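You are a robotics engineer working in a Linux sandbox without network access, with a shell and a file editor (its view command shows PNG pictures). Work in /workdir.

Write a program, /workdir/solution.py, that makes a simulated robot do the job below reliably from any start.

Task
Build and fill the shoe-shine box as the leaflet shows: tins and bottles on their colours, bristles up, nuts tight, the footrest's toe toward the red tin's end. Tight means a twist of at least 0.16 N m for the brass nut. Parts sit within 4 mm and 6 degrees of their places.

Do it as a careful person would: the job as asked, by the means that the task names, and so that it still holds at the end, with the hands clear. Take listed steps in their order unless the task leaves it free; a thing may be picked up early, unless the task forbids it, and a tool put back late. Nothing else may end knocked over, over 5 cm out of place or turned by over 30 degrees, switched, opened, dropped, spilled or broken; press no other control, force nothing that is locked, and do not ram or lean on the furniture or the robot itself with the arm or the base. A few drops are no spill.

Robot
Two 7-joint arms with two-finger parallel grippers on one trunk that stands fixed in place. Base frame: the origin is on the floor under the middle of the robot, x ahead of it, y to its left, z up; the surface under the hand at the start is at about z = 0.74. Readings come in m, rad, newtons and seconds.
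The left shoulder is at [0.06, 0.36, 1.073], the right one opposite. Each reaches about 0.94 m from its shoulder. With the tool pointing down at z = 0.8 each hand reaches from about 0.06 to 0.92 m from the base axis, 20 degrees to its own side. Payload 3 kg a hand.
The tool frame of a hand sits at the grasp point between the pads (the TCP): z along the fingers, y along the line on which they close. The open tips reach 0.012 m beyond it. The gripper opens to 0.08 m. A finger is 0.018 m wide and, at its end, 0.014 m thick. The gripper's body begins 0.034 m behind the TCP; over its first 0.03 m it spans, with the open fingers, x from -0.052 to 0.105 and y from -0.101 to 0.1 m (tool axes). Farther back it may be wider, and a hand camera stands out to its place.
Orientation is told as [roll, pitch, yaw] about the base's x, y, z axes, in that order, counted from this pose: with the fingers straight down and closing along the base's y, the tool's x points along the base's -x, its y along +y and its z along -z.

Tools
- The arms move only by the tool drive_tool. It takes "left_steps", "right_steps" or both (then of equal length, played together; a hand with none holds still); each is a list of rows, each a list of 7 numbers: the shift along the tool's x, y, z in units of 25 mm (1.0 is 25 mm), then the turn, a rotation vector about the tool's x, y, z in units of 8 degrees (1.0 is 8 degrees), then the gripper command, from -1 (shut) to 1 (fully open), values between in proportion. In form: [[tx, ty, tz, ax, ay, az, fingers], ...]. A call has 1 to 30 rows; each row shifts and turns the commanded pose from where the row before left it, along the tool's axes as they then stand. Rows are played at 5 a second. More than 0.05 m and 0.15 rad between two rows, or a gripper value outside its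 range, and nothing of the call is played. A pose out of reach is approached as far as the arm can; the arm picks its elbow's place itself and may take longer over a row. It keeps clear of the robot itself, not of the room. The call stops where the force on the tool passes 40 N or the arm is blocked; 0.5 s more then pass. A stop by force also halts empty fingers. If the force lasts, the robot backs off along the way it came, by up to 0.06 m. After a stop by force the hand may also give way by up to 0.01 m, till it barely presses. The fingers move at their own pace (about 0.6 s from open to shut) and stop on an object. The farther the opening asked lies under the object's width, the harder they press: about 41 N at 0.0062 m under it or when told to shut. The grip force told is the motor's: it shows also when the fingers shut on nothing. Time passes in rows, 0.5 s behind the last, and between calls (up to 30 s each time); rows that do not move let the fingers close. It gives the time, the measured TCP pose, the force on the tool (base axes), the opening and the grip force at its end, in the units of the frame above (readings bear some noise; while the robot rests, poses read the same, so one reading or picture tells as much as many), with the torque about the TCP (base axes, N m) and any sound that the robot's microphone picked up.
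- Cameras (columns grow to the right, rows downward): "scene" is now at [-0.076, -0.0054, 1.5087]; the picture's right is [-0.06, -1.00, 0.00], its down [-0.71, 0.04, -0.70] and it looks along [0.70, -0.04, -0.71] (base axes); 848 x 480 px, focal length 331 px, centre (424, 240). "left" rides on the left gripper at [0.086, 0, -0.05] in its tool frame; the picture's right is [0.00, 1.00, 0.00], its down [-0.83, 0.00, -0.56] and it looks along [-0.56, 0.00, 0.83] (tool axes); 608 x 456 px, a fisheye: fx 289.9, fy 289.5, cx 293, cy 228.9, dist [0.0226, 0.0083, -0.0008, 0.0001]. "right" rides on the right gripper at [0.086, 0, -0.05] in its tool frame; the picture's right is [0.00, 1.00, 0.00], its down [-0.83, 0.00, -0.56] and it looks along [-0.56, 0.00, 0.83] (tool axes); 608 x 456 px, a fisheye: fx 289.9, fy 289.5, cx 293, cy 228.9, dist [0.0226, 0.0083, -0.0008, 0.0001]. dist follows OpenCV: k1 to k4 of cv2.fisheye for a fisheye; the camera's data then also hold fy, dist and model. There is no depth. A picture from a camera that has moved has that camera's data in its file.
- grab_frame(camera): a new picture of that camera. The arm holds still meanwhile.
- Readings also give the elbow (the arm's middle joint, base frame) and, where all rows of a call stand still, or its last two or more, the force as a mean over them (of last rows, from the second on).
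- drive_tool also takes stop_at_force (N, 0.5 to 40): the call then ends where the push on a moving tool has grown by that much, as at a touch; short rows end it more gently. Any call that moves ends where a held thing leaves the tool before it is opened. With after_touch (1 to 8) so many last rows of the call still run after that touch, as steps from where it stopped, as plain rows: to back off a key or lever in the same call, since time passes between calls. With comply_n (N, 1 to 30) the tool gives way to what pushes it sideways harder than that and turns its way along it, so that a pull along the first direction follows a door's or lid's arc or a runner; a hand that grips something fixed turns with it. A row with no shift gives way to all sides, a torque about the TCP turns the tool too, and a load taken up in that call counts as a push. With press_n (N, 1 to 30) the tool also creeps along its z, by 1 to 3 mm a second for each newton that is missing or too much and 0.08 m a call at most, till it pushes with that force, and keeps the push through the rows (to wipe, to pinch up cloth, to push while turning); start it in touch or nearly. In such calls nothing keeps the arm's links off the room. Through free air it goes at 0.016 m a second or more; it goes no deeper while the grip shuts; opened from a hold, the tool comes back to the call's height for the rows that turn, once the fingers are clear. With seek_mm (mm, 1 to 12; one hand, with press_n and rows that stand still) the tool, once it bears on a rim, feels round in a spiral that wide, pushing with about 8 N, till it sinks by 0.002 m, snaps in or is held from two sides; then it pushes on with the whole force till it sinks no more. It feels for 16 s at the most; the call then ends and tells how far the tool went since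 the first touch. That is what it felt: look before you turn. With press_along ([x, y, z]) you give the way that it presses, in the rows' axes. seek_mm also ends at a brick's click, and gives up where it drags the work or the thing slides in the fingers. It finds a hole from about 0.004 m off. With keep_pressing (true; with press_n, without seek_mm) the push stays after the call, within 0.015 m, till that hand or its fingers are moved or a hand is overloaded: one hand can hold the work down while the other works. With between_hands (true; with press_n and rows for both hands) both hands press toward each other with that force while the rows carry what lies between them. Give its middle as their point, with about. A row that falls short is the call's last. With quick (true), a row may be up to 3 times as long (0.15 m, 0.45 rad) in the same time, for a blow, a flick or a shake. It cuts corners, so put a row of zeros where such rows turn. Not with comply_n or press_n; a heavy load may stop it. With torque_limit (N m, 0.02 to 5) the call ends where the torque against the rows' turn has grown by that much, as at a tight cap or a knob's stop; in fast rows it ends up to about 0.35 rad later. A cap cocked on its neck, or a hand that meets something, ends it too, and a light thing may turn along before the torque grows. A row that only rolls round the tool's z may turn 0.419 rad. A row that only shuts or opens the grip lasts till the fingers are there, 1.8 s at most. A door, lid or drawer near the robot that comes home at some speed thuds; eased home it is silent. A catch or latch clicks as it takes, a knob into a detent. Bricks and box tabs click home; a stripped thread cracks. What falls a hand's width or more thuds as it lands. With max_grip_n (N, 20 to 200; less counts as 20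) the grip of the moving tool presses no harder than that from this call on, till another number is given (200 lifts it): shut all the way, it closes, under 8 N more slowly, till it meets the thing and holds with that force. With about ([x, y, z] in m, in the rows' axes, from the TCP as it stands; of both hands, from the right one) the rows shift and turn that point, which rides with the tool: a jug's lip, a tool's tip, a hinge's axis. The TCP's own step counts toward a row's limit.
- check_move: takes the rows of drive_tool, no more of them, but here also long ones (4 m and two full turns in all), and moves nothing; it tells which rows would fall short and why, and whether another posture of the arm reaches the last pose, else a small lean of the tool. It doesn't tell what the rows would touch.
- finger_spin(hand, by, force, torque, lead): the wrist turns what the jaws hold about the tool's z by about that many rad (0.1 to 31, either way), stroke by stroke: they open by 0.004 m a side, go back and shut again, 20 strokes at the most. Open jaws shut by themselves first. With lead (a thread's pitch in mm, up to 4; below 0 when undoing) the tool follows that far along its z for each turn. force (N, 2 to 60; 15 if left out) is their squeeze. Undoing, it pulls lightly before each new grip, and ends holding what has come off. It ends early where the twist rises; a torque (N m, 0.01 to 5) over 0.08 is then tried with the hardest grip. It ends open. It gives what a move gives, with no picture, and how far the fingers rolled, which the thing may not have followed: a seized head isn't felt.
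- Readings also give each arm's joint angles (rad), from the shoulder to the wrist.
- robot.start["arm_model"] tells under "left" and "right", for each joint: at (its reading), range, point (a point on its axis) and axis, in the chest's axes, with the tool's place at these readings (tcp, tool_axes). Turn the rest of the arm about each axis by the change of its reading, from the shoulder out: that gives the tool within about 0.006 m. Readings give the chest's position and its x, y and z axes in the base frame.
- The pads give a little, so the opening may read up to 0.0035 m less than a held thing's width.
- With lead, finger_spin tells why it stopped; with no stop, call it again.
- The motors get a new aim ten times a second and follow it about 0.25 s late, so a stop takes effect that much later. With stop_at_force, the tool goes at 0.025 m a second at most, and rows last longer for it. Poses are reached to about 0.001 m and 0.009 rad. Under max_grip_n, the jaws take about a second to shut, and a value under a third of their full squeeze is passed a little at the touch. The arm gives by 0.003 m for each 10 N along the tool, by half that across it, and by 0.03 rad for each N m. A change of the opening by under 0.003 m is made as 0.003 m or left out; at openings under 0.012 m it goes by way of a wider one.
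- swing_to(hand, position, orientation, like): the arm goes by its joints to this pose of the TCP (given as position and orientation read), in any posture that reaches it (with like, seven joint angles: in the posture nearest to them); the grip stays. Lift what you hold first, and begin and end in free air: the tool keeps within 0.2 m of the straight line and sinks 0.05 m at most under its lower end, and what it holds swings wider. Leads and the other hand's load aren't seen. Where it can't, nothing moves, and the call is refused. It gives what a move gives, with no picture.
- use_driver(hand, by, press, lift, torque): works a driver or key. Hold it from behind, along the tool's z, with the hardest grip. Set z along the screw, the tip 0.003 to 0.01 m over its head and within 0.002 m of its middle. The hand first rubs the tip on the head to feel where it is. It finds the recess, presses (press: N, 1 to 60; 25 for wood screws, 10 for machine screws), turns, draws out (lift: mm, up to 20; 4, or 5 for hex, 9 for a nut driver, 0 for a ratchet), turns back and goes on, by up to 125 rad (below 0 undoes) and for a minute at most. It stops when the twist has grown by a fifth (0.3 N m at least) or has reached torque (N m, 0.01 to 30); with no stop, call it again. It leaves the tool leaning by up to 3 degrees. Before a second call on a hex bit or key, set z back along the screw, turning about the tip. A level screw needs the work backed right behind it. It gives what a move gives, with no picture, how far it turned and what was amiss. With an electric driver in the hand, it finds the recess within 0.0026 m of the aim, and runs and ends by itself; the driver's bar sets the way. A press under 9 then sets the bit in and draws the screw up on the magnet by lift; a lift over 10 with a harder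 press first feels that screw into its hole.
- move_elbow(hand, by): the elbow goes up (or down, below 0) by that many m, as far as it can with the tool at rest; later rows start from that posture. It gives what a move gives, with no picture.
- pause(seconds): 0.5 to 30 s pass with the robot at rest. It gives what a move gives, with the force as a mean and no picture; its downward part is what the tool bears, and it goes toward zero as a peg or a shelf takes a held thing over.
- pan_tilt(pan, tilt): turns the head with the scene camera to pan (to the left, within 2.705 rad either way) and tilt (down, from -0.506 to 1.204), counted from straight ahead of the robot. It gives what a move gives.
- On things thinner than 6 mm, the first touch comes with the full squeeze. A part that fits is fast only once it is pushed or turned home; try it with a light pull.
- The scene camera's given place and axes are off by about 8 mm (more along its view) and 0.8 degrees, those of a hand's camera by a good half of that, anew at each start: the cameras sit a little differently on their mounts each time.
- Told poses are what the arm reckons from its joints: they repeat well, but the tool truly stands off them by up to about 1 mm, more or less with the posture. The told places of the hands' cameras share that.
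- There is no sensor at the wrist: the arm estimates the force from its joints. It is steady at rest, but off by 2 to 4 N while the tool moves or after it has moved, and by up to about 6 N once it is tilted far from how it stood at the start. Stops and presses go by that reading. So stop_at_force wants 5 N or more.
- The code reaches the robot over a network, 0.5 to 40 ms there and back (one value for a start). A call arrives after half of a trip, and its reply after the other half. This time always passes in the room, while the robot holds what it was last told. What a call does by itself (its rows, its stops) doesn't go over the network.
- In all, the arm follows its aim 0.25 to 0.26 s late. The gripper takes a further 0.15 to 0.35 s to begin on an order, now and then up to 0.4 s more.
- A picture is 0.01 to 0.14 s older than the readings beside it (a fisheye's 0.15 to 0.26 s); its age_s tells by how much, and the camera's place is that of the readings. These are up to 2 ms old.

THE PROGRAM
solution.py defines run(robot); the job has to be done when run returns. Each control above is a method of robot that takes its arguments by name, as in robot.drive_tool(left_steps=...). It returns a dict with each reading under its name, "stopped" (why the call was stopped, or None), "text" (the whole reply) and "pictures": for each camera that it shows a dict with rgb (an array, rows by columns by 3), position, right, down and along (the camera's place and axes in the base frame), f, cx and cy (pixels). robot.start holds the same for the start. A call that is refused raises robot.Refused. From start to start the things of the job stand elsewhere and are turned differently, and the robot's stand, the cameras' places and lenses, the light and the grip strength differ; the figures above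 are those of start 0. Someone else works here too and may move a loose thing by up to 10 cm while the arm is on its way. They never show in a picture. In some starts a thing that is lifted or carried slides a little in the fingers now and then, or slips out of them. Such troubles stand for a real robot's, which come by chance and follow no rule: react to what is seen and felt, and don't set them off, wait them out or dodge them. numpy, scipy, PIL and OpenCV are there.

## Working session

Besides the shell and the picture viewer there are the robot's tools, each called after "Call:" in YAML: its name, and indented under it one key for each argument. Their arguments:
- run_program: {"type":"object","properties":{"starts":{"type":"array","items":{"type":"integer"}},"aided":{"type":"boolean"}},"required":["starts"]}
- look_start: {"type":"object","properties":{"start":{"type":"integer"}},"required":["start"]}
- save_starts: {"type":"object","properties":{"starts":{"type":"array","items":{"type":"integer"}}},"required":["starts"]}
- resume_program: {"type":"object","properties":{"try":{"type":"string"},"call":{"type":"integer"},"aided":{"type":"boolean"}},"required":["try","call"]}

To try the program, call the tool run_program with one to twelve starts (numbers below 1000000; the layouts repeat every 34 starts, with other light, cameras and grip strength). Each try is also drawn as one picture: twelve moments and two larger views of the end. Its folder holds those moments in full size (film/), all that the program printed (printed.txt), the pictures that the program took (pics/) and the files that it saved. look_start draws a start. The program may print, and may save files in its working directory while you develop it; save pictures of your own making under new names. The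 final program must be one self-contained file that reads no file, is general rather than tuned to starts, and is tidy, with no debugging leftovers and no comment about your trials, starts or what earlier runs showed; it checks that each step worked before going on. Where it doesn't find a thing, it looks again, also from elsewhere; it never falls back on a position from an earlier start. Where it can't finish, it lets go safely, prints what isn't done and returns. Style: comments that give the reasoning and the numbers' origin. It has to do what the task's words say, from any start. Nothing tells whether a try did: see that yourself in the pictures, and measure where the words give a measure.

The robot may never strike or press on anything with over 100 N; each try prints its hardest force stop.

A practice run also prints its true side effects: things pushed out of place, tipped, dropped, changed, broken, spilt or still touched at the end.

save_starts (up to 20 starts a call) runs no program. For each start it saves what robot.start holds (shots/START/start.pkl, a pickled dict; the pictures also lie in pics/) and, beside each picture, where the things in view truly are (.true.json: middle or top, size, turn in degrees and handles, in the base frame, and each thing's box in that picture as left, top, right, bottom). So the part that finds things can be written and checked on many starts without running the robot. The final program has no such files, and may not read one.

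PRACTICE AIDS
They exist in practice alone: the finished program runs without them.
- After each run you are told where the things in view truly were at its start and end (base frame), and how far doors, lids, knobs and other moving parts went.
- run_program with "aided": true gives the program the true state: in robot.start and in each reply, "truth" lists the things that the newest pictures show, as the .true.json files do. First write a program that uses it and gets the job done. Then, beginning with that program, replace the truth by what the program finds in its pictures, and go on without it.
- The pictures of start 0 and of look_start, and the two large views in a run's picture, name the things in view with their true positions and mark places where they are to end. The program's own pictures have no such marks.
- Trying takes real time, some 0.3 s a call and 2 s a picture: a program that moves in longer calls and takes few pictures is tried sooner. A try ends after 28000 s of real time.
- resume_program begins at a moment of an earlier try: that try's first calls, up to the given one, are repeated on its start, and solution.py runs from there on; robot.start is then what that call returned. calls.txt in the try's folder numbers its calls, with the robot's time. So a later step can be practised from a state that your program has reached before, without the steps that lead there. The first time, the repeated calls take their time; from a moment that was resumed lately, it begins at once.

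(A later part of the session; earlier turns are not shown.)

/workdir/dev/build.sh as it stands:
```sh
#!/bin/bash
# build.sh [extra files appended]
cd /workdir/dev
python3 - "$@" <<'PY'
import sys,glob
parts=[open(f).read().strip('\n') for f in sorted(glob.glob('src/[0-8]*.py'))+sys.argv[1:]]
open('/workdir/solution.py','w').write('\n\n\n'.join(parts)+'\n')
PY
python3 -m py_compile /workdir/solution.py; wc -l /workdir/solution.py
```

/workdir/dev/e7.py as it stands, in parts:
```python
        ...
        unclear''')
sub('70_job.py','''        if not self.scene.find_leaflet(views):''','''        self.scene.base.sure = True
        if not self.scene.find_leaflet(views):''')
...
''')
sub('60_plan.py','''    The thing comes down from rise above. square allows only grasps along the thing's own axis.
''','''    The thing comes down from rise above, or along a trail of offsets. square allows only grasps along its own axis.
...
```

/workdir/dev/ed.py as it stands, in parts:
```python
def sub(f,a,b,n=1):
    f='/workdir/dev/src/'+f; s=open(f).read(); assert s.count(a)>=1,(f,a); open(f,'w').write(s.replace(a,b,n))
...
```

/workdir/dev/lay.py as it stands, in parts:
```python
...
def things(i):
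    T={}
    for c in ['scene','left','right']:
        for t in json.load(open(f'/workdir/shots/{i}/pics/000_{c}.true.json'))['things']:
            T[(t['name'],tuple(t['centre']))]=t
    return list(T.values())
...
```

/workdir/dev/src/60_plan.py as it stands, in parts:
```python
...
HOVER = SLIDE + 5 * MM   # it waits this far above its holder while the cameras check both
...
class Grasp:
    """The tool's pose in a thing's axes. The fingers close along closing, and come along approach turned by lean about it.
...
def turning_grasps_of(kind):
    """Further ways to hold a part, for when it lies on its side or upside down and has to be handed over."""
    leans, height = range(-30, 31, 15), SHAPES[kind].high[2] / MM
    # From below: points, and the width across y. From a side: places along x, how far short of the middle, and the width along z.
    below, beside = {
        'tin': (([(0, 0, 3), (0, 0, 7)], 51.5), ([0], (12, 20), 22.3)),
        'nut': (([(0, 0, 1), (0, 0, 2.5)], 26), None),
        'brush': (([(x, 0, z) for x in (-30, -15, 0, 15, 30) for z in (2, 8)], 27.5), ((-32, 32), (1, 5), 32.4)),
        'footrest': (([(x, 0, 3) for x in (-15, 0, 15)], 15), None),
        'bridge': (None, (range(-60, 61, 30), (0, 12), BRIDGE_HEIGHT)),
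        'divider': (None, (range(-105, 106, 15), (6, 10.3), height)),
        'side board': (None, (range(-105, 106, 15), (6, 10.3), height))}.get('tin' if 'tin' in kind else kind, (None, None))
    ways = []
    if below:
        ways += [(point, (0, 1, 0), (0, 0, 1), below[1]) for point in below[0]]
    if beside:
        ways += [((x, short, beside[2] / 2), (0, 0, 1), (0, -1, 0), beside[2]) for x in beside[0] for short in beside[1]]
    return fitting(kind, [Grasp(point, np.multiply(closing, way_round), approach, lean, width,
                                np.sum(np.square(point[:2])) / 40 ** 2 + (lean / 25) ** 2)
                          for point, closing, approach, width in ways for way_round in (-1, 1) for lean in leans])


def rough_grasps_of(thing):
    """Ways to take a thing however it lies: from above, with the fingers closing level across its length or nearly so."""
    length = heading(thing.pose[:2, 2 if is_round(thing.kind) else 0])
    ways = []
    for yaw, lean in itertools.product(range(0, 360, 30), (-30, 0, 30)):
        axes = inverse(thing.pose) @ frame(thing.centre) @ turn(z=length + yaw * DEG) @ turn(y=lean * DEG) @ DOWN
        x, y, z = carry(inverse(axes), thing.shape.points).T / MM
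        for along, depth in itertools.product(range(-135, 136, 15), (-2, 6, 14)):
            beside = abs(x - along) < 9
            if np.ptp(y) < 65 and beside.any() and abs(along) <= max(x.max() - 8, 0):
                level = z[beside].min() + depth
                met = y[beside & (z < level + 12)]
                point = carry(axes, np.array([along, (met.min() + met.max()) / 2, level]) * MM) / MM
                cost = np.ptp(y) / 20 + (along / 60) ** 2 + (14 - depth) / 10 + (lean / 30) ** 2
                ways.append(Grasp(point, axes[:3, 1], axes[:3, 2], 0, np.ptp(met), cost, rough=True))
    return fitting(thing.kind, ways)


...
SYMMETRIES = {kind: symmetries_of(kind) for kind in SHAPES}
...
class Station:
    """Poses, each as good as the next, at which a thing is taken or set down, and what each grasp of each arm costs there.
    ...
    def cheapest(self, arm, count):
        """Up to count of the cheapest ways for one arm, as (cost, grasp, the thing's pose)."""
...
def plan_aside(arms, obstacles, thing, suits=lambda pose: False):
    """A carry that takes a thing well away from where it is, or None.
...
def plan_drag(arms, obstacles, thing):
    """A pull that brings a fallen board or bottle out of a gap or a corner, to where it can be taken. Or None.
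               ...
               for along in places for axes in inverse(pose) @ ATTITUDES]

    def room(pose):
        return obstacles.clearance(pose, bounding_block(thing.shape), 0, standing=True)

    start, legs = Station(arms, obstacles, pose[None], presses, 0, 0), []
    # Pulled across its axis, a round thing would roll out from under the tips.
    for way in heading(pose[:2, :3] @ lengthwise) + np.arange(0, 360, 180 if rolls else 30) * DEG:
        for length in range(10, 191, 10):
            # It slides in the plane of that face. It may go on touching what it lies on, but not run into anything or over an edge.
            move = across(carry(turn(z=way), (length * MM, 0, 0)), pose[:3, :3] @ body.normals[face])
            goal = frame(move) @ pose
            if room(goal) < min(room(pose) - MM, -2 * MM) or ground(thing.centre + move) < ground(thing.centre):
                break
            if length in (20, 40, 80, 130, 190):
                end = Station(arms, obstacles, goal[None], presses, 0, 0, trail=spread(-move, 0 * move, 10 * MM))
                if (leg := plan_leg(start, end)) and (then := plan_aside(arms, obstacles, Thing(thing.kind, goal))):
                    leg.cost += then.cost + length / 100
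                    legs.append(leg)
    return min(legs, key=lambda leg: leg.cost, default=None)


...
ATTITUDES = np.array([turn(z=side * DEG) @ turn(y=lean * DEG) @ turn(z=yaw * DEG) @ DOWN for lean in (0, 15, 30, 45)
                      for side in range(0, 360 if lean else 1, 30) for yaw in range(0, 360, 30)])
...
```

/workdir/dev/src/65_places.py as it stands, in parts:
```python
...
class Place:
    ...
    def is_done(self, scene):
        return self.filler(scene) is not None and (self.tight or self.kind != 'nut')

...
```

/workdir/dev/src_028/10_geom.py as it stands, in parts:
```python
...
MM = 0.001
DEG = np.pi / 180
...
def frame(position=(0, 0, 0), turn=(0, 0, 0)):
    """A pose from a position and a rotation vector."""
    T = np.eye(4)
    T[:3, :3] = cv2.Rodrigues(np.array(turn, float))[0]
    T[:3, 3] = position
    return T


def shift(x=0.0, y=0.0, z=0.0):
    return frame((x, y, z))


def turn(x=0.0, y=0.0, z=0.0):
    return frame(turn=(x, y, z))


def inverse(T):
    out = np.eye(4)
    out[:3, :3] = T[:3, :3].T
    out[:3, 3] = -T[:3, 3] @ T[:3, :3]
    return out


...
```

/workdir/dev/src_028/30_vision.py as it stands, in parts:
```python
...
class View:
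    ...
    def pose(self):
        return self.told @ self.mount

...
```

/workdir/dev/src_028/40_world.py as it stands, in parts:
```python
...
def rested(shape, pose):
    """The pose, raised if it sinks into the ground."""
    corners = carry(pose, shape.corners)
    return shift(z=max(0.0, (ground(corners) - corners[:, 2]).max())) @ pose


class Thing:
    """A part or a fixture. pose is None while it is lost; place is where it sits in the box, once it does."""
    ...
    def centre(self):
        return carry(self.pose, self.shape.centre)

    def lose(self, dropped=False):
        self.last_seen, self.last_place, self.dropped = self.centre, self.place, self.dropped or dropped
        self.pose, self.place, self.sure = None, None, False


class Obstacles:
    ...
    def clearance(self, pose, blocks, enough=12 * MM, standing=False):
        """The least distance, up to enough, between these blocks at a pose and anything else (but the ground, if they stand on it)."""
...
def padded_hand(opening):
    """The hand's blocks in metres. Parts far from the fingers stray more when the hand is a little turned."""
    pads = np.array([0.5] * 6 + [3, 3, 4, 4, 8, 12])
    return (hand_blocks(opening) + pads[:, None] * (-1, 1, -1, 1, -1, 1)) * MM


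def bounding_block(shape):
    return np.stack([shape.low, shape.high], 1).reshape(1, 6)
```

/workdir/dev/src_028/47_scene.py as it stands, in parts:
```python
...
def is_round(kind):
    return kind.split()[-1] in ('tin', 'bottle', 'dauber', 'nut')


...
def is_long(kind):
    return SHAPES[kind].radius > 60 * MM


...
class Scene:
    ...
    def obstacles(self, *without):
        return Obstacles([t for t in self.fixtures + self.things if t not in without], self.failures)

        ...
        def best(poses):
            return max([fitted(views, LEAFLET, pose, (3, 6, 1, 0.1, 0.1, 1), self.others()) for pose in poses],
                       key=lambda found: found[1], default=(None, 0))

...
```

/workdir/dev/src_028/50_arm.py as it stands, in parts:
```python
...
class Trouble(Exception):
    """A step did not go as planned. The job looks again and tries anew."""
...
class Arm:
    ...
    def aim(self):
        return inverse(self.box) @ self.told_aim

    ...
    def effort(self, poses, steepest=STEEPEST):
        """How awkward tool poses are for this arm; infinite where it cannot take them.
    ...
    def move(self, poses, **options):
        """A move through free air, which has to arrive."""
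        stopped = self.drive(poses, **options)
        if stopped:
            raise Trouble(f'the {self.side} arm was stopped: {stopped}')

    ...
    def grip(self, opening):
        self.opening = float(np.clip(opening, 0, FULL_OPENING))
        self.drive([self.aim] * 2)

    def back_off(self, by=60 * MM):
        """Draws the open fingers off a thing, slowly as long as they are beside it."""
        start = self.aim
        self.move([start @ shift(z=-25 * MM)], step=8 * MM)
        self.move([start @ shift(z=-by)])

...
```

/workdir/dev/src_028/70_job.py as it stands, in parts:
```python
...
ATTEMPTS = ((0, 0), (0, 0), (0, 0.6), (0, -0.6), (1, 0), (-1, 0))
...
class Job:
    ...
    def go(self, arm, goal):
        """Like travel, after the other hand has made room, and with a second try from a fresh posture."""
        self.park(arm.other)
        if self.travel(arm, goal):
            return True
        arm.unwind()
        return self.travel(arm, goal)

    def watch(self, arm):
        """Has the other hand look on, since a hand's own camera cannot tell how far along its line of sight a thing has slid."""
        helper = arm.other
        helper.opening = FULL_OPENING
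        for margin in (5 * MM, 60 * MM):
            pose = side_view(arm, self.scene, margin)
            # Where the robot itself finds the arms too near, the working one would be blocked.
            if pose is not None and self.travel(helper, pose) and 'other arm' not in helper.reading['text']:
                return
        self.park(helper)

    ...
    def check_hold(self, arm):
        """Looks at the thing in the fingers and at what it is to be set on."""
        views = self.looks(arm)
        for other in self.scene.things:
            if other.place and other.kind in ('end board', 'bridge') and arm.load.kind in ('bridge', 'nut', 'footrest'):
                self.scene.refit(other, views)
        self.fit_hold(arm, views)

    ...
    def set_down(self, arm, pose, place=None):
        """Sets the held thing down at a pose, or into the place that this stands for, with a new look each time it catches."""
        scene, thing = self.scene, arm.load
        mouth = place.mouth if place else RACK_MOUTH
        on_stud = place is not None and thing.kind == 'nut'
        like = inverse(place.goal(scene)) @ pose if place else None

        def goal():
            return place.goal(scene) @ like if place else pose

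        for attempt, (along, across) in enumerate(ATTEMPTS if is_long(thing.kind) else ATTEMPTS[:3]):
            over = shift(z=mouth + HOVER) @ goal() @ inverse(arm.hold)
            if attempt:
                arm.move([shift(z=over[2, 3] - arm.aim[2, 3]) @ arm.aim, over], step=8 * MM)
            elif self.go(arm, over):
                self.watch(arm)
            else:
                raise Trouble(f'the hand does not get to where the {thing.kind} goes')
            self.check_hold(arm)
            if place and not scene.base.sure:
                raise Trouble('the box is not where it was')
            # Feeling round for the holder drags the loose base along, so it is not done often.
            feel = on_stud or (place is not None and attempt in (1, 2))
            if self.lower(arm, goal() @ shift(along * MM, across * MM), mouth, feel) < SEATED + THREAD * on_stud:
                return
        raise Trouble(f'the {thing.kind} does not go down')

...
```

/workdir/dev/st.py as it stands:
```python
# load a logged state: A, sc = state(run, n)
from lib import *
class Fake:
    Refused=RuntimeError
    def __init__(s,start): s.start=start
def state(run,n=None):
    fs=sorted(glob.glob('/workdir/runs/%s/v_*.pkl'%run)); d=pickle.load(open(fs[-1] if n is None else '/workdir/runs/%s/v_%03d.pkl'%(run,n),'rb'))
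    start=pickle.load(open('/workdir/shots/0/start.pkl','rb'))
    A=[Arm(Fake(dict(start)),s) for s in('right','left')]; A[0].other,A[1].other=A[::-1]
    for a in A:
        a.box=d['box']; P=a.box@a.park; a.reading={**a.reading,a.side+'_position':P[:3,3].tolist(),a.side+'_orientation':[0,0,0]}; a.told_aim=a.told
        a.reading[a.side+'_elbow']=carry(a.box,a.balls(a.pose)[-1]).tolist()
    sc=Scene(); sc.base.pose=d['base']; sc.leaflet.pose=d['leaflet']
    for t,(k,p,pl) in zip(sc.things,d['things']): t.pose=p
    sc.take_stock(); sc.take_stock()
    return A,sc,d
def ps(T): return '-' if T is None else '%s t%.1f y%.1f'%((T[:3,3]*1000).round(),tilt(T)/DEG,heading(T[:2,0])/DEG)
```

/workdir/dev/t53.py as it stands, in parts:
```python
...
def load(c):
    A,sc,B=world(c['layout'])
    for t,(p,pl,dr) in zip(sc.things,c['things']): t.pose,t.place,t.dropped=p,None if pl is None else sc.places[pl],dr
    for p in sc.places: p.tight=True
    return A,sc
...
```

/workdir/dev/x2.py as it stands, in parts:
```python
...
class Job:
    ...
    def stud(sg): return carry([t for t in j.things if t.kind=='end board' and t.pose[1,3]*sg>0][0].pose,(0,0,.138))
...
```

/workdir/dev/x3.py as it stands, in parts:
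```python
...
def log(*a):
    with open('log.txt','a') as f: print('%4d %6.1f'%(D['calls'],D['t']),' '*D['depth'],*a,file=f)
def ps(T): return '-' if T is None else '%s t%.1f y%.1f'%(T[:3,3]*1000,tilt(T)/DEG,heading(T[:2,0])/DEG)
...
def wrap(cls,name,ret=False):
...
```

```bash
cd /workdir/dev; export OMP_NUM_THREADS=1 OPENBLAS_NUM_THREADS=1; python3 - <<'E'
import sys; sys.path.insert(0,'/workdir/dev')
from ed import *
sub('70_job.py','''    def watch(self, arm):''','''    def skirt(self, arm, goal):
        """Takes a nut round the box's front corners toward its stud. One that fell in under the bridge could not be got out."""
        side = np.sign(goal[1, 3])
        for y in (-0.16, 0.16):
            corner = shift(-0.13, side * y - goal[1, 3]) @ goal
            if side * arm.load.centre[1] < y and np.isfinite(arm.effort(corner[None])[0]):
                self.go(arm, corner)

    def watch(self, arm):''')
sub('70_job.py','''        for attempt, (along, across) in enumerate(ATTEMPTS if is_long(thing.kind) else ATTEMPTS[:3]):
            over = shift(z=mouth + HOVER) @ goal() @ inverse(arm.hold)
            if attempt:
                arm.move([shift(z=over[2, 3] - arm.aim[2, 3]) @ arm.aim, over], step=8 * MM)
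            elif self.go(arm, over):
                self.watch(arm)
            else:
                raise Trouble(f'the hand does not get to where the {thing.kind} goes')
            self.check_hold(arm)
''','''        def over():
            return shift(z=mouth + HOVER) @ goal() @ inverse(arm.hold)

        if on_stud:
            self.skirt(arm, over())
        if not self.go(arm, over()):
            raise Trouble(f'the hand does not get to where the {thing.kind} goes')
        self.watch(arm)
        for attempt, (along, across) in enumerate(ATTEMPTS if is_long(thing.kind) else ATTEMPTS[:3]):
            if attempt:
                arm.move([shift(z=over()[2, 3] - arm.aim[2, 3]) @ arm.aim, over()], step=8 * MM)
            self.check_hold(arm)
''')
E
cat > x10.py <<'E'
# practice only: lays the bottles and the dauber behind the box, to try the recovery
MAXT,MAXTROUBLE=4000,40
DROP={'blue bottle':(146,-60),'white bottle':(146,-60),'dauber':(108,-50)}
_pick=Job.pick_up
def pick(j,th,leg,tool):
    _pick(j,th,leg,tool)
    if th.kind in DROP and leg.place and abs(th.pose[2,2])>.9:
        x,y=DROP.pop(th.kind); a=leg.arm; ob=j.scene.obstacles(th); best=(np.inf,None)
        for S in SYMMETRIES[th.kind]:
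            for lx in (-30,-22,22,30):
                for ly in (0,-10,-20):
                    for up in (3,10,20,30,45):
                        Q=shift(x*MM,(y+np.sign(lx)*38)*MM)@turn(y=ly*DEG)@turn(x=lx*DEG)@S
                        Q=rested(th.shape,shift(z=-.05)@Q); Q=shift(z=up*MM)@Q; T=Q@inverse(a.hold)
                        c=a.effort(T[None])[0]+up/10+abs(ly)/8
                        if c<best[0] and all(ob.clearance(T@shift(z=-b),padded_hand(a.gap+.02))>3*MM for b in (0,.03,.06)) and ob.clearance(Q,bounding_block(th.shape),standing=True)>0: best=(c,T)
        log('DROP',th.kind,'%.1f'%best[0],ps(best[1]))
        if best[1] is None: return
        j.go(a,best[1]); th.lose(dropped=True); a.load=None
        a.grip(leg.grasp.width+.018); a.back_off(.06)
        raise Trouble('dropped for practice')
Job.pick_up=pick
def undone(j):
    P=[p for p in j.scene.steps[1] if not p.is_done(j.scene) and p.kind!='brush']
    for p in P:
        if p.tries>16: log('SKIP',p.kind); j.scene.steps[1].remove(p); [j.scene.things.remove(t) for t in j.scene.lost]; return undone(j)
    return P
Job.undone=undone
wrap(Job,'drag')
E
./build.sh x3.py x10.py; grep -n "def skirt" -A8 src/70_job.py
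```

```text
2716 /workdir/solution.py
176:    def skirt(self, arm, goal):
177-        """Takes a nut round the box's front corners toward its stud. One that fell in under the bridge could not be got out."""
178-        side = np.sign(goal[1, 3])
179-        for y in (-0.16, 0.16):
180-            corner = shift(-0.13, side * y - goal[1, 3]) @ goal
181-            if side * arm.load.centre[1] < y and np.isfinite(arm.effort(corner[None])[0]):
182-                self.go(arm, corner)
183-
184-    def watch(self, arm):
```

Call:
run_program:
  starts: [47,48,45,37]
  aided: true

```text
start 47: the program ran to its end; ended at 913 s after 251 calls; force stops 0; side effects: none; picture: runs/029_start47/film.png
truly, at the start (base frame, m): side board middle [0.54, 0.31, 0.773], turned -90.0 degrees; end board middle [0.66, 0.265, 0.821], turned -90.0 degrees; side board middle [0.59, 0.31, 0.773], turned -90.0 degrees; end board middle [0.745, 0.365, 0.821], turned -90.0 degrees; pale divider middle [0.49, 0.31, 0.768], turned -90.0 degrees; small black polish tin middle [0.479, -0.206, 0.763], turned 37.0 degrees; small brown polish tin middle [0.588, -0.276, 0.763], turned -96.0 degrees; small red polish tin middle [0.565, -0.381, 0.763], turned -90.0 degrees; white lotion bottle middle [0.774, -0.177, 0.791], turned -170.0 degrees; blue lotion bottle middle [0.74, -0.255, 0.791], turned -90.0 degrees; round dauber middle [0.674, -0.183, 0.781], turned -81.0 degrees; buffing brush middle [0.751, -0.405, 0.768], turned -177.0 degrees; bridge board middle [0.495, 0.01, 0.769], turned -90.0 degrees; cast footrest middle [0.655, -0.332, 0.778], turned -90.0 degrees; brass nut middle [0.559, -0.211, 0.76], turned -44.0 degrees; brass nut middle [0.49, -0.39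, 0.763], turned -90.0 degrees
truly, at the end (base frame, m): side board middle [0.54, 0.31, 0.773], turned -90.0 degrees; end board middle [0.66, 0.265, 0.821], turned -90.0 degrees; side board middle [0.59, 0.31, 0.773], turned -90.0 degrees; end board middle [0.745, 0.365, 0.821], turned -90.0 degrees; pale divider middle [0.49, 0.31, 0.768], turned -90.0 degrees; small black polish tin middle [0.479, -0.206, 0.763], turned 37.0 degrees; small brown polish tin middle [0.588, -0.276, 0.763], turned -96.0 degrees; small red polish tin middle [0.565, -0.381, 0.763], turned -90.0 degrees; white lotion bottle middle [0.812, -0.004, 0.765], turned 176.0 degrees; blue lotion bottle middle [0.804, -0.069, 0.754], turned 180.0 degrees; round dauber middle [0.696, 0.01, 0.796], turned -9.0 degrees; buffing brush middle [0.751, -0.405, 0.768], turned -177.0 degrees; bridge board middle [0.495, 0.01, 0.769], turned -90.0 degrees; cast footrest middle [0.655, -0.331, 0.778], turned -90.0 degrees; brass nut middle [0.559, -0.211, 0.76], turned -44.0 degrees; brass nut middle [0.49, -0.39, 0.763], turned -90.0 degrees
Trying again: dropped for practice.
Trying again: dropped for practice.
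Trying again: dropped for practice.
Not done: red tin, brown tin, black tin, brush, blue bottle, white bottle, divider, side board, side board, end board, end board, bridge, nut, nut, footrest.

start 48: the program ran to its end; ended at 1044 s after 344 calls; force stops 0; side effects: none; picture: runs/029_start48/film.png
truly, at the start (base frame, m): side board middle [0.54, 0.21, 0.773], turned -90.0 degrees; end board middle [0.66, 0.165, 0.821], turned -90.0 degrees; side board middle [0.59, 0.21, 0.773], turned -90.0 degrees; end board middle [0.745, 0.265, 0.821], turned -90.0 degrees; pale divider middle [0.49, 0.21, 0.768], turned -90.0 degrees; small black polish tin middle [0.493, -0.301, 0.763], turned 117.0 degrees; small brown polish tin middle [0.565, -0.393, 0.763], turned -90.0 degrees; small red polish tin middle [0.565, -0.481, 0.763], turned -90.0 degrees; white lotion bottle middle [0.755, -0.281, 0.791], turned -52.0 degrees; blue lotion bottle middle [0.74, -0.373, 0.791], turned -21.0 degrees; round dauber middle [0.646, -0.27, 0.781], turned 160.0 degrees; buffing brush middle [0.74, -0.465, 0.768], turned -90.0 degrees; bridge board middle [0.495, -0.09, 0.769], turned -90.0 degrees; cast footrest middle [0.655, -0.431, 0.778], turned -90.0 degrees; brass nut middle [0.495, -0.453, 0.76], turned -176.0 degrees; brass nut middle [0.495, -0.51, 0.76], turned 96.0 degrees
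truly, at the end (base frame, m): side board middle [0.54, 0.21, 0.773], turned -90.0 degrees; end board middle [0.66, 0.165, 0.821], turned -90.0 degrees; side board middle [0.59, 0.21, 0.773], turned -90.0 degrees; end board middle [0.745, 0.265, 0.821], turned -90.0 degrees; pale divider middle [0.49, 0.21, 0.768], turned -90.0 degrees; small black polish tin middle [0.493, -0.301, 0.763], turned 117.0 degrees; small brown polish tin middle [0.565, -0.393, 0.763], turned -90.0 degrees; small red polish tin middle [0.565, -0.481, 0.763], turned -90.0 degrees; white lotion bottle middle [0.815, -0.134, 0.754], turned 9.0 degrees; blue lotion bottle middle [0.842, -0.131, 0.754], turned -172.0 degrees; round dauber middle [0.696, -0.09, 0.796], turned 172.0 degrees; buffing brush middle [0.74, -0.465, 0.768], turned -90.0 degrees; bridge board middle [0.495, -0.09, 0.769], turned -90.0 degrees; cast footrest middle [0.655, -0.431, 0.778], turned -90.0 degrees; brass nut middle [0.495, -0.453, 0.76], turned -176.0 degrees; brass nut middle [0.495, -0.51, 0.76], turned 96.0 degrees
Trying again: dropped for practice.
Trying again: dropped for practice.
Trying again: dropped for practice.
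Trying again: the fingers shut to 0.0 mm on the white bottle.
Not done: red tin, brown tin, black tin, brush, blue bottle, white bottle, divider, side board, side board, end board, end board, bridge, nut, nut, footrest.

start 45: the program ran to its end; ended at 482 s after 189 calls; force stops 0; side effects: none; picture: runs/029_start45/film.png
truly, at the start (base frame, m): side board middle [0.64, 0.31, 0.773], turned -90.0 degrees; end board middle [0.76, 0.265, 0.821], turned -90.0 degrees; side board middle [0.69, 0.31, 0.773], turned -90.0 degrees; end board middle [0.845, 0.365, 0.821], turned -90.0 degrees; pale divider middle [0.59, 0.31, 0.768], turned -90.0 degrees; small black polish tin middle [0.665, -0.205, 0.763], turned -90.0 degrees; small brown polish tin middle [0.665, -0.293, 0.763], turned -90.0 degrees; small red polish tin middle [0.665, -0.381, 0.763], turned -90.0 degrees; white lotion bottle middle [0.573, -0.236, 0.791], turned 170.0 degrees; blue lotion bottle middle [0.586, -0.287, 0.791], turned -86.0 degrees; round dauber middle [0.883, -0.163, 0.781], turned -58.0 degrees; buffing brush middle [0.84, -0.365, 0.768], turned -90.0 degrees; bridge board middle [0.595, 0.01, 0.769], turned -90.0 degrees; cast footrest middle [0.755, -0.332, 0.778], turned -90.0 degrees; brass nut middle [0.59, -0.335, 0.763], turned -90.0 degrees; brass nut middle [0.595, -0.423, 0.76], turned -51.0 degrees
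truly, at the end (base frame, m): side board middle [0.64, 0.31, 0.773], turned -90.0 degrees; end board middle [0.76, 0.265, 0.821], turned -90.0 degrees; side board middle [0.69, 0.31, 0.773], turned -90.0 degrees; end board middle [0.845, 0.365, 0.821], turned -90.0 degrees; pale divider middle [0.59, 0.31, 0.768], turned -90.0 degrees; small black polish tin middle [0.665, -0.205, 0.763], turned -90.0 degrees; small brown polish tin middle [0.665, -0.293, 0.763], turned -90.0 degrees; small red polish tin middle [0.665, -0.381, 0.763], turned -90.0 degrees; white lotion bottle middle [0.796, 0.098, 0.806], turned -169.0 degrees; blue lotion bottle middle [0.796, 0.051, 0.806], turned -98.0 degrees; round dauber middle [0.92, -0.014, 0.75], turned -1.0 degrees; buffing brush middle [0.84, -0.365, 0.768], turned -90.0 degrees; bridge board middle [0.595, 0.01, 0.769], turned -90.0 degrees; cast footrest middle [0.755, -0.332, 0.778], turned -90.0 degrees; brass nut middle [0.59, -0.335, 0.763], turned -90.0 degrees; brass nut middle [0.595, -0.423, 0.76], turned -51.0 degrees
Trying again: dropped for practice.
Not done: red tin, brown tin, black tin, brush, dauber, divider, side board, side board, end board, end board, bridge, nut, nut, footrest.

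start 37: the program ran to its end; ended at 727 s after 258 calls; force stops 0; side effects: none; picture: runs/029_start37/film.png
truly, at the start (base frame, m): side board middle [0.54, 0.31, 0.773], turned -90.0 degrees; end board middle [0.66, 0.265, 0.821], turned -90.0 degrees; side board middle [0.59, 0.31, 0.773], turned -90.0 degrees; end board middle [0.745, 0.365, 0.821], turned -90.0 degrees; pale divider middle [0.49, 0.31, 0.768], turned -90.0 degrees; small black polish tin middle [0.785, -0.194, 0.763], turned -115.0 degrees; small brown polish tin middle [0.509, -0.261, 0.763], turned -155.0 degrees; small red polish tin middle [0.565, -0.381, 0.763], turned -90.0 degrees; white lotion bottle middle [0.83, -0.436, 0.754], turned 85.0 degrees; blue lotion bottle middle [0.575, -0.251, 0.791], turned -73.0 degrees; round dauber middle [0.635, -0.17, 0.781], turned 145.0 degrees; buffing brush middle [0.74, -0.365, 0.768], turned -90.0 degrees; bridge board middle [0.495, 0.01, 0.769], turned -90.0 degrees; cast footrest middle [0.655, -0.331, 0.778], turned -90.0 degrees; brass nut middle [0.56, -0.325, 0.76], turned 169.0 degrees; brass nut middle [0.49, -0.39, 0.763], turned -90.0 degrees
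truly, at the end (base frame, m): side board middle [0.54, 0.31, 0.773], turned -90.0 degrees; end board middle [0.66, 0.265, 0.821], turned -90.0 degrees; side board middle [0.59, 0.31, 0.773], turned -90.0 degrees; end board middle [0.745, 0.365, 0.821], turned -90.0 degrees; pale divider middle [0.49, 0.31, 0.768], turned -90.0 degrees; small black polish tin middle [0.785, -0.194, 0.763], turned -115.0 degrees; small brown polish tin middle [0.509, -0.261, 0.763], turned -155.0 degrees; small red polish tin middle [0.565, -0.381, 0.763], turned -90.0 degrees; white lotion bottle middle [0.696, 0.098, 0.806], turned 31.0 degrees; blue lotion bottle middle [0.813, -0.039, 0.754], turned -178.0 degrees; round dauber middle [0.696, 0.01, 0.796], turned 158.0 degrees; buffing brush middle [0.74, -0.365, 0.768], turned -90.0 degrees; bridge board middle [0.495, 0.01, 0.769], turned -90.0 degrees; cast footrest middle [0.655, -0.331, 0.778], turned -90.0 degrees; brass nut middle [0.56, -0.325, 0.76], turned 169.0 degrees; brass nut middle [0.49, -0.39, 0.763], turned -90.0 degrees
Trying again: dropped for practice.
Trying again: dropped for practice.
Not done: red tin, brown tin, black tin, brush, blue bottle, divider, side board, side board, end board, end board, bridge, nut, nut, footrest.
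```

```bash
cd /workdir/dev; for s in 47 48 45 37; do echo == $s; grep -E "DROP|TROUBLE|carry|hand_over|drag|found (dauber|blue|white)|SKIP|NOTRAVEL|unwind|END| \* " /workdir/runs/029_start$s/log.txt | sed -e 's/  */ /g' | cut -c1-150 | tail -n +4; grep -m1 leaflet /workdir/runs/029_start$s/log.txt; done
```

```text
== 47
 41 71.9 carry dauber right c0.0 g[ 0. 0. 42.] l-0 place
 48 114.0 DROP dauber 0.5 [108.5 -27.6 32.5] t158.0 y-151.9
 52 122.7 TROUBLE carry dropped for practice
 64 149.4 found dauber [109.1 -11.6 -13.7] t0.0 y-0.2 0.72 err[ 0.2 0.5 -0.5] T0 Y-68.0
 64 149.4 carry dauber right c0.1 g[-0. 0. 42.] l-10 place
 82 189.4 * drive_tool {'stop_at_force': 7} {'stopped': "stopped in row 8 (right hand): the force on the tool changed by as much as was asked; the com
 89 194.9 carry blue bottle right c0.0 g[ 0. 0. 47.] l-0 place
 98 215.6 DROP blue bottle 1.6 [146.1 -39.6 34.7] t158.0 y-179.9
 102 226.0 TROUBLE carry dropped for practice
 114 251.8 found blue bottle [151.9 -36.6 -12.1] t89.1 y0.1 0.48 err[-0. 1. 0.5] T90 Y-180.0
 114 251.8 carry white bottle right c0.2 g[ 0. 0. 47.] l-5 place
 121 284.6 DROP white bottle 2.4 [145.8 -45.3 49.3] t149.7 y177.7
 125 293.0 TROUBLE carry dropped for practice
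 138 321.4 found white bottle [148.6 22. -12.9] t71.1 y15.9 0.67 err[0.5 0.8 0.5] T72 Y176.0
 138 321.4 found blue bottle [148.9 -39.1 -12.1] t89.7 y-0.1 0.47 err[-0.1 1.6 0.1] T90 Y180.0
 147 368.6 found blue bottle [149.4 -39.2 -12.1] t89.6 y-0.7 0.45 err[-0. 1.4 0.1] T90 Y180.0
 156 416.5 found blue bottle [149.4 -39.2 -12.1] t89.5 y-0.4 0.42 err[0.1 1.4 0.2] T90 Y180.0
 165 464.4 found blue bottle [149.5 -38.8 -12.1] t89.5 y-0.5 0.42 err[0.1 1.8 0.2] T90 Y180.0
 174 512.3 found blue bottle [149.2 -39.3 -12.1] t89.3 y-0.6 0.45 err[-0.2 1.4 0.3] T90 Y180.0
 184 561.9 found blue bottle [149.2 -39. -12.1] t89.5 y-0.4 0.45 err[-0.1 1.7 0.2] T90 Y180.0
 184 561.9 SKIP blue bottle
 196 621.4 found blue bottle [148.9 -39.5 -11.1] t91.1 y0.2 0.46 err[0. 1.2 0.1] T90 Y180.0
 205 668.5 found blue bottle [148.5 -39.9 -11.6] t90.6 y0.3 0.46 err[-0.3 0.7 -0. ] T90 Y180.0
 214 717.6 found blue bottle [148.6 -39.7 -11.8] t90.4 y0.2 0.46 err[-0.2 1. -0. ] T90 Y180.0
 223 766.8 found blue bottle [148.6 -39.6 -11.7] t90.5 y0.2 0.48 err[-0.3 1. -0. ] T90 Y180.0
 232 815.9 found blue bottle [148.7 -39.7 -11.7] t90.5 y0.3 0.46 err[-0.1 1. -0. ] T90 Y180.0
 241 865.0 found blue bottle [148.7 -39.4 -11.9] t90.2 y0.3 0.48 err[-0.1 1.2 -0.1] T90 Y180.0
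 241 865.0 SKIP white bottle
 250 891.5 found blue bottle [147.9 -39.6 -10.8] t91.0 y0.6 0.45 err[-0.7 1.1 0.5] T90 Y180.0
 251 912.8 END [('dauber', 3), ('blue bottle', 18), ('white bottle', 19)] ['red tin', 'brown tin', 'black tin', 'brush', 'blue bottle', 'white bottle'
  41   71.9  search took 67 leaflet [162.2   2.7 -21.6] t0.1 y0.7
== 48
 41 70.9 carry dauber right c0.0 g[ 0. 0. 42.] l-0 place
 48 113.6 DROP dauber 0.5 [107.9 -27.7 31.8] t158.1 y-151.8
 52 122.4 TROUBLE carry dropped for practice
 64 146.7 found dauber [107.3 -11.3 -12.9] t0.1 y0.3 0.67 err[ 0.3 -1.3 0.3] T0 Y146.0
 64 146.7 carry dauber right c0.0 g[ 0. 0. 42.] l-0 place
 85 190.4 * drive_tool {'stop_at_force': 7} {'stopped': "stopped in row 8 (right hand): the force on the tool changed by as much as was asked; the com
 92 195.9 carry blue bottle right c0.0 g[ 0. 0. 47.] l-0 place
 101 218.1 DROP blue bottle 0.5 [146.6 -39.7 35.1] t158.0 y179.9
 105 227.7 TROUBLE carry dropped for practice
 118 255.8 found blue bottle [154. -23. -11.4] t89.2 y-3.8 0.59 err[-0.6 -0.2 1.1] T90 Y-4.0
 118 255.8 carry white bottle right c0.0 g[ 0. 0. 47.] l-0 place
 125 286.2 DROP white bottle 2.2 [146.1 -39.6 51.8] t158.0 y-180.0
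 129 294.8 TROUBLE carry dropped for practice
 142 323.0 found white bottle [114.6 -18.2 0.3] t89.0 y14.6 0.80 err[ 0.3 -0.3 0.9] T90 Y14.0
 142 323.0 found blue bottle [156.5 -23.5 -11.6] t89.0 y-1.1 0.58 err[-0.3 -0.9 1. ] T90 Y0.0
 151 370.2 found blue bottle [156.6 -23.3 -11.8] t88.6 y-1.6 0.48 err[-0.5 -0.6 1.2] T90 Y0.0
 151 370.2 carry white bottle right c5.2 g[-2.8 15.8 5.3] l-58 via [ -40.6 -180.4 7.9] t89.1 y-50.0
 158 411.7 * drive_tool {} {'stopped': 'stopped in row 1 (right hand): the held thing left the tool; the commanded pose is now the measured one', "rig
 158 411.7 TROUBLE carry the fingers shut to 0.0 mm on the white bottle
 170 433.2 found white bottle [154. -6.7 -11.9] t88.8 y8.1 0.80 err[-0.6 -0.7 0.9] T90 Y9.0
 170 433.2 found blue bottle - 
 179 472.0 found blue bottle - 
 188 501.9 found blue bottle - 
 197 533.8 found blue bottle - 
 207 560.5 found blue bottle - 
 219 594.4 found blue bottle - 
 231 631.9 found blue bottle - 
 241 658.6 found blue bottle - 
 251 685.3 found blue bottle - 
 261 707.0 found blue bottle - 
 272 739.1 found blue bottle - 
 282 763.0 found blue bottle - 
 282 763.0 SKIP blue bottle
 333 1013.6 SKIP white bottle
 344 1044.2 END [('dauber', 3), ('blue bottle', 20.0), ('white bottle', 18)] ['red tin', 'brown tin', 'black tin', 'brush', 'blue bottle', 'white bott
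  41   70.9  search took 64 leaflet [169.8 -29.1 -21.3] t0.2 y-3.0
== 45
 41 70.8 carry dauber right c1.4 g[-0. 0. 42.] l-25 place
 49 114.8 DROP dauber 3.1 [100.8 -72.7 32.2] t157.9 y-115.9
 53 123.1 TROUBLE carry dropped for practice
 65 147.1 found dauber [164.2 -52.7 -14.2] t93.8 y177.5 0.65 err[ 0.3 -0.6 -0. ] T94 Y-1.0
 65 147.1 carry blue bottle left c1.2 g[ 0. 0. 73.5] l-20 place
 75 183.2 DROP blue bottle inf -
 89 212.3 * drive_tool {'stop_at_force': 7} {'stopped': "stopped in row 8 (left hand): the force on the tool changed by as much as was asked; the comm
 96 218.1 carry white bottle left c0.5 g[ 0. 0. 73.5] l-10 place
 104 246.0 DROP white bottle inf -
 178 449.9 SKIP dauber
 189 481.5 END [('dauber', 17)] ['red tin', 'brown tin', 'black tin', 'brush', 'dauber', 'divider', 'side board', 'side board', 'end board', 'end boar
  41   70.8  search took 69 leaflet [185.6   2.9 -21.3] t0.2 y-6.8
== 37
 41 70.3 carry dauber right c0.0 g[ 0. 0. 42.] l-0 place
 48 113.2 DROP dauber 0.5 [108.2 -27.8 32.4] t158.0 y-151.8
 52 121.6 TROUBLE carry dropped for practice
 64 147.1 found dauber [106.7 -9.8 -14. ] t0.1 y0.1 0.73 err[ 0.7 -0.8 -0.8] T0 Y94.0
 64 147.1 carry dauber right c0.1 g[-0. 0. 42.] l-10 place
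 85 189.6 * drive_tool {'stop_at_force': 7} {'stopped': "stopped in row 8 (right hand): the force on the tool changed by as much as was asked; the com
 92 195.9 carry blue bottle right c0.0 g[ 0. 0. 47.] l-0 place
 100 215.2 DROP blue bottle 1.4 [146. -45.5 32.4] t150.0 y167.0
 104 225.1 TROUBLE carry dropped for practice
 117 254.3 found blue bottle [155.8 -10.3 -12.1] t89.1 y2.5 0.54 err[-0.5 0.4 0.5] T90 Y-178.0
 126 294.1 carry white bottle right c2.5 g[-4. 0. 47.] l-95 via [ -76.6 -190. -0.1] t90.0 y116.6
 147 345.7 * drive_tool {'stop_at_force': 7} {'stopped': "stopped in row 12 (right hand): the force on the tool changed by as much as was asked; the c
 166 382.2 carry white bottle left c5.7 g[-4. 0. 73.5] l-50 place
 191 445.7 * drive_tool {'stop_at_force': 7} {'stopped': "stopped in row 8 (left hand): the force on the tool changed by as much as was asked; the com
 247 698.5 SKIP blue bottle
 258 726.8 END [('dauber', 3), ('blue bottle', 17), ('white bottle', 4)] ['red tin', 'brown tin', 'black tin', 'brush', 'blue bottle', 'divider', 'sid
  41   70.3  search took 59 leaflet [185.6   0.7 -21.1] t0.1 y-1.5
```

View /workdir/runs/029_start48/film.png

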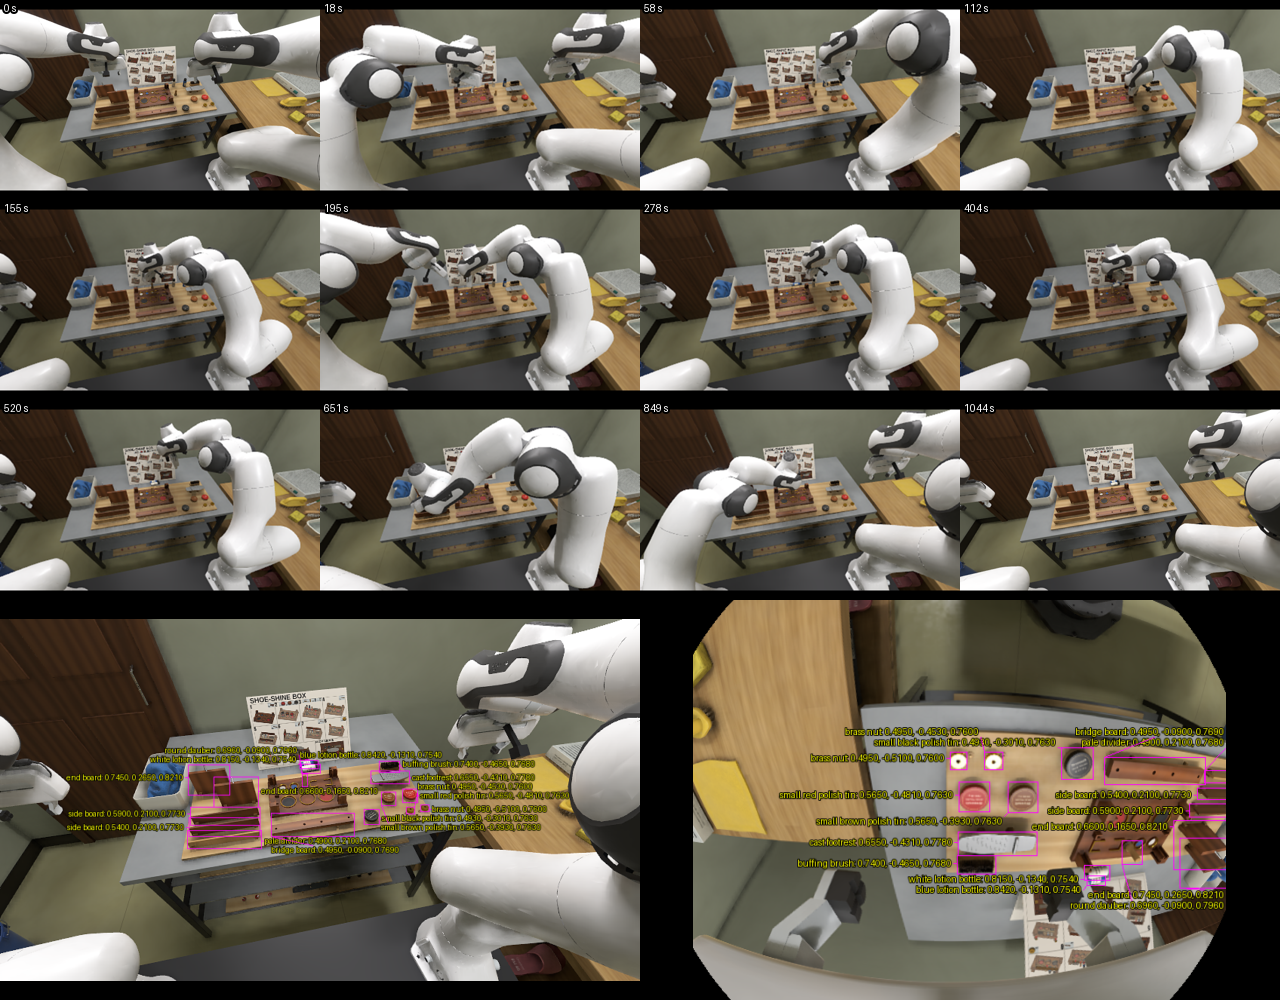

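```bash
cd /workdir/dev; export OMP_NUM_THREADS=1 OPENBLAS_NUM_THREADS=1; python3 - <<'E'
import sys; sys.path.insert(0,'/workdir/dev')
from ed import *
sub('60_plan.py',"for length in range(10, 191, 10):","for length in range(10, 331, 10):")
sub('60_plan.py',"if length in (20, 40, 80, 130, 190):","if length in (20, 40, 80, 130, 190, 260, 330):")
sub('60_plan.py','''    ways = []
    for yaw, lean in itertools.product(range(0, 360, 30), (-30, 0, 30)):''','''    # Tips that stop short of a round thing's widest place would squeeze it out.
    ways, depths = [], (6, 14) if is_round(thing.kind) else (-2, 6, 14)
    for yaw, lean in itertools.product(range(0, 360, 30), (-30, 0, 30)):''')
sub('60_plan.py',"itertools.product(range(-135, 136, 15), (-2, 6, 14))","itertools.product(range(-135, 136, 15), depths)")
E
grep -E "look" /workdir/runs/029_start48/log.txt | awk '$1>=140 && $1<=152' | cut -c1-40; grep -E "look" /workdir/runs/029_start47/log.txt | awk '$1>=114 && $1<=122' | cut -c1-40
cat > t64.py <<'E'
from st import *
for run,n,kind in [('029_start37',None,'blue bottle'),('029_start45',None,'dauber'),('029_start47',int(sys.argv[1]),'blue bottle'),('029_start48',int(sys.argv[2]),'white bottle'),('029_start48',int(sys.argv[2]),'blue bottle')]:
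    A,sc,d=state(run,n); th=[t for t in sc.things if t.kind==kind][0]; ob=sc.obstacles(th); pose=th.pose
    t0=time.time(); L=plan_drag(A,ob,th)
    print(run,kind,ps(pose),'leaflet',ps(sc.leaflet.pose),'->',L and (L.arm.side,round(L.cost,1),ps(L.goal),ps(L.start@L.grasp.pose)),'%.0fs'%(time.time()-t0))
    if not L:
      for sg in (-1,1):
        print('   ',[ (round(float(ob.clearance(frame(sg*L*MM*pose[:3,2])@pose,bounding_block(th.shape),0,standing=True)*1000),1)) for L in range(0,331,30)])
E
```

```text
 142  323.0    look 29 right gap 79.9 q7
 145  357.0   look 30 right gap 79.9 q7 
 148  363.2   look 31 right gap 79.9 q7 
 151  370.2   look 32 right gap 79.9 q7 
 114  251.8    look 25 right gap 79.9 q7
 117  276.6   look 26 right gap 37.7 q7 
```

```bash
cd /workdir/dev; export OMP_NUM_THREADS=1 OPENBLAS_NUM_THREADS=1; python3 t64.py 26 31
```

```text
029_start37 blue bottle [156. -10. -12.] t88.8 y2.3 leaflet [186.   1. -21.] t0.1 y-1.5 -> None 2s
    [0.0, 0.0, 0.0, 0.0, 0.0, 0.0, 0.0, -0.7, -1.8, -3.1, -4.2, -5.4]
    [0.0, 0.0, 0.0, 0.0, -5.2, -5.3, -5.3, 0.0, 0.0, 0.0, 0.0, 0.0]
029_start45 dauber [164. -53. -14.] t93.1 y178.4 leaflet [186.   3. -21.] t0.2 y-6.8 -> None 0s
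    [0.0, 0.0, -0.2, -2.2, -3.4, -4.1, -4.3, -0.2, 0.0, 0.0, 0.0, 0.0]
    [0.0, 0.0, 0.0, 0.0, 0.0, 0.0, 0.0, 0.0, 0.0, 0.0, 0.0, 0.0]
029_start47 blue bottle [152. -37. -12.] t89.1 y0.1 leaflet [162.   3. -22.] t0.1 y0.7 -> None 2s
    [-1.8, -2.1, -2.4, -2.8, -3.1, -3.3, -3.6, -4.0, -4.3, -5.7, -5.7, 0.0]
    [-1.8, -1.5, -1.2, -0.9, -1.3, -1.3, 0.0, 0.0, 0.0, 0.0, 0.0, 0.0]
029_start48 white bottle [115. -18.   0.] t89.0 y14.6 leaflet [170. -29. -21.] t0.2 y-3.0 -> None 1s
    [-2.0, 0.0, -5.1, -11.3, -13.8, -13.8, -11.6, -11.6, -5.5, 0.0, 0.0, 0.0]
    [-2.0, -5.3, -5.3, -0.4, -4.7, -9.9, -12.6, -12.6, 0.0, 0.0, 0.0, 0.0]
029_start48 blue bottle [156. -24. -12.] t89.0 y-1.1 leaflet [170. -29. -21.] t0.2 y-3.0 -> None 2s
    [-2.6, -0.4, 0.0, 0.0, 0.0, 0.0, 0.0, 0.0, 0.0, 0.0, 0.0, 0.0]
    [-2.6, -2.6, -3.5, -3.9, -3.9, -3.8, -3.7, -2.8, 0.0, 0.0, 0.0, 0.0]
```

```bash
cd /workdir/dev; export OMP_NUM_THREADS=1 OPENBLAS_NUM_THREADS=1; cat > t65.py <<'E'
from st import *
for run,n,kind in [('029_start37',None,'blue bottle'),('029_start45',None,'dauber'),('029_start47',26,'blue bottle'),('029_start48',31,'white bottle'),('029_start48',31,'blue bottle')]:
    A,sc,d=state(run,n); th=[t for t in sc.things if t.kind==kind][0]; ob=sc.obstacles(th); pose=th.pose
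    body=th.shape.solids[-1 if kind=='dauber' else 0]; lengthwise=np.eye(3)[2]
    face, middle = np.argmax(body.normals @ pose[2, :3]), body.corners.mean(0)
    top = (middle + body.normals[face] * (body.offsets[face] - body.normals[face] @ middle)) / MM
    presses = [Grasp(top + along * lengthwise - 11 * axes[:3, 2], axes[:3, 1], axes[:3, 2], 0, 0, (along / 60) ** 2) for along in (0,) for axes in inverse(pose) @ ATTITUDES]
    st=Station(A,ob,pose[None],presses,0,0)
    print(run,kind,np.isfinite(st.costs).sum(1),[[(round(c,1),ps(pose@g.pose)) for c,g,_ in st.cheapest(a,3)] for a in A])
    for y in range(-100,-400,-50):
        g=shift(y=y*MM-th.centre[1])@pose; L=plan_aside(A,ob,Thing(kind,g)); print('    ',y,L and (round(L.cost,1),L.grasp.rough),end='')
    print()
E
python3 t65.py
```

```text
029_start37 blue bottle [146  81] [[(np.float64(0.6), '[153. -38.  13.] t165.0 y179.1'), (np.float64(0.7), '[150. -36.  12.] t150.0 y-0.0'), (np.float64(0.9), '[153. -36.  13.] t165.0 y180.0')], [(np.float64(0.7), '[150. -36.  12.] t150.0 y-0.0'), (np.float64(1.0), '[151. -34.  12.] t150.0 y3.7'), (np.float64(1.2), '[150. -36.  12.] t150.0 y33.7')]]
     -100 None     -150 None     -200 None     -250 None     -300 None     -350 None
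029_start45 dauber [0 0] [[], []]
     -100 None     -150 None     -200 None     -250 None     -300 None     -350 None
029_start47 blue bottle [158  61] [[(np.float64(0.2), '[148. -63.  13.] t165.0 y180.0'), (np.float64(0.8), '[148. -61.  13.] t165.0 y-179.1'), (np.float64(0.9), '[148. -64.  13.] t165.0 y179.1')], [(np.float64(1.1), '[145. -63.  12.] t150.0 y-0.0')]]
     -100 None     -150 None     -200 None     -250 None     -300 None     -350 None
029_start48 white bottle [239  53] [[(np.float64(0.0), '[120. -44.  25.] t180.0 y-150.0'), (np.float64(0.0), '[120. -44.  25.] t180.0 y-180.0'), (np.float64(0.1), '[117. -44.  25.] t165.0 y-90.0')], []]
     -100 None     -150 None     -200 None     -250 (np.float64(4.5), False)     -300 (np.float64(2.0), True)     -350 (np.float64(4.1), True)
029_start48 blue bottle [200   0] [[(np.float64(0.3), '[153. -52.  13.] t165.0 y179.1'), (np.float64(0.3), '[152. -48.  13.] t165.0 y-179.1'), (np.float64(0.3), '[152. -49.  13.] t165.0 y180.0')], []]
     -100 None     -150 None     -200 None     -250 None     -300 None     -350 None
```

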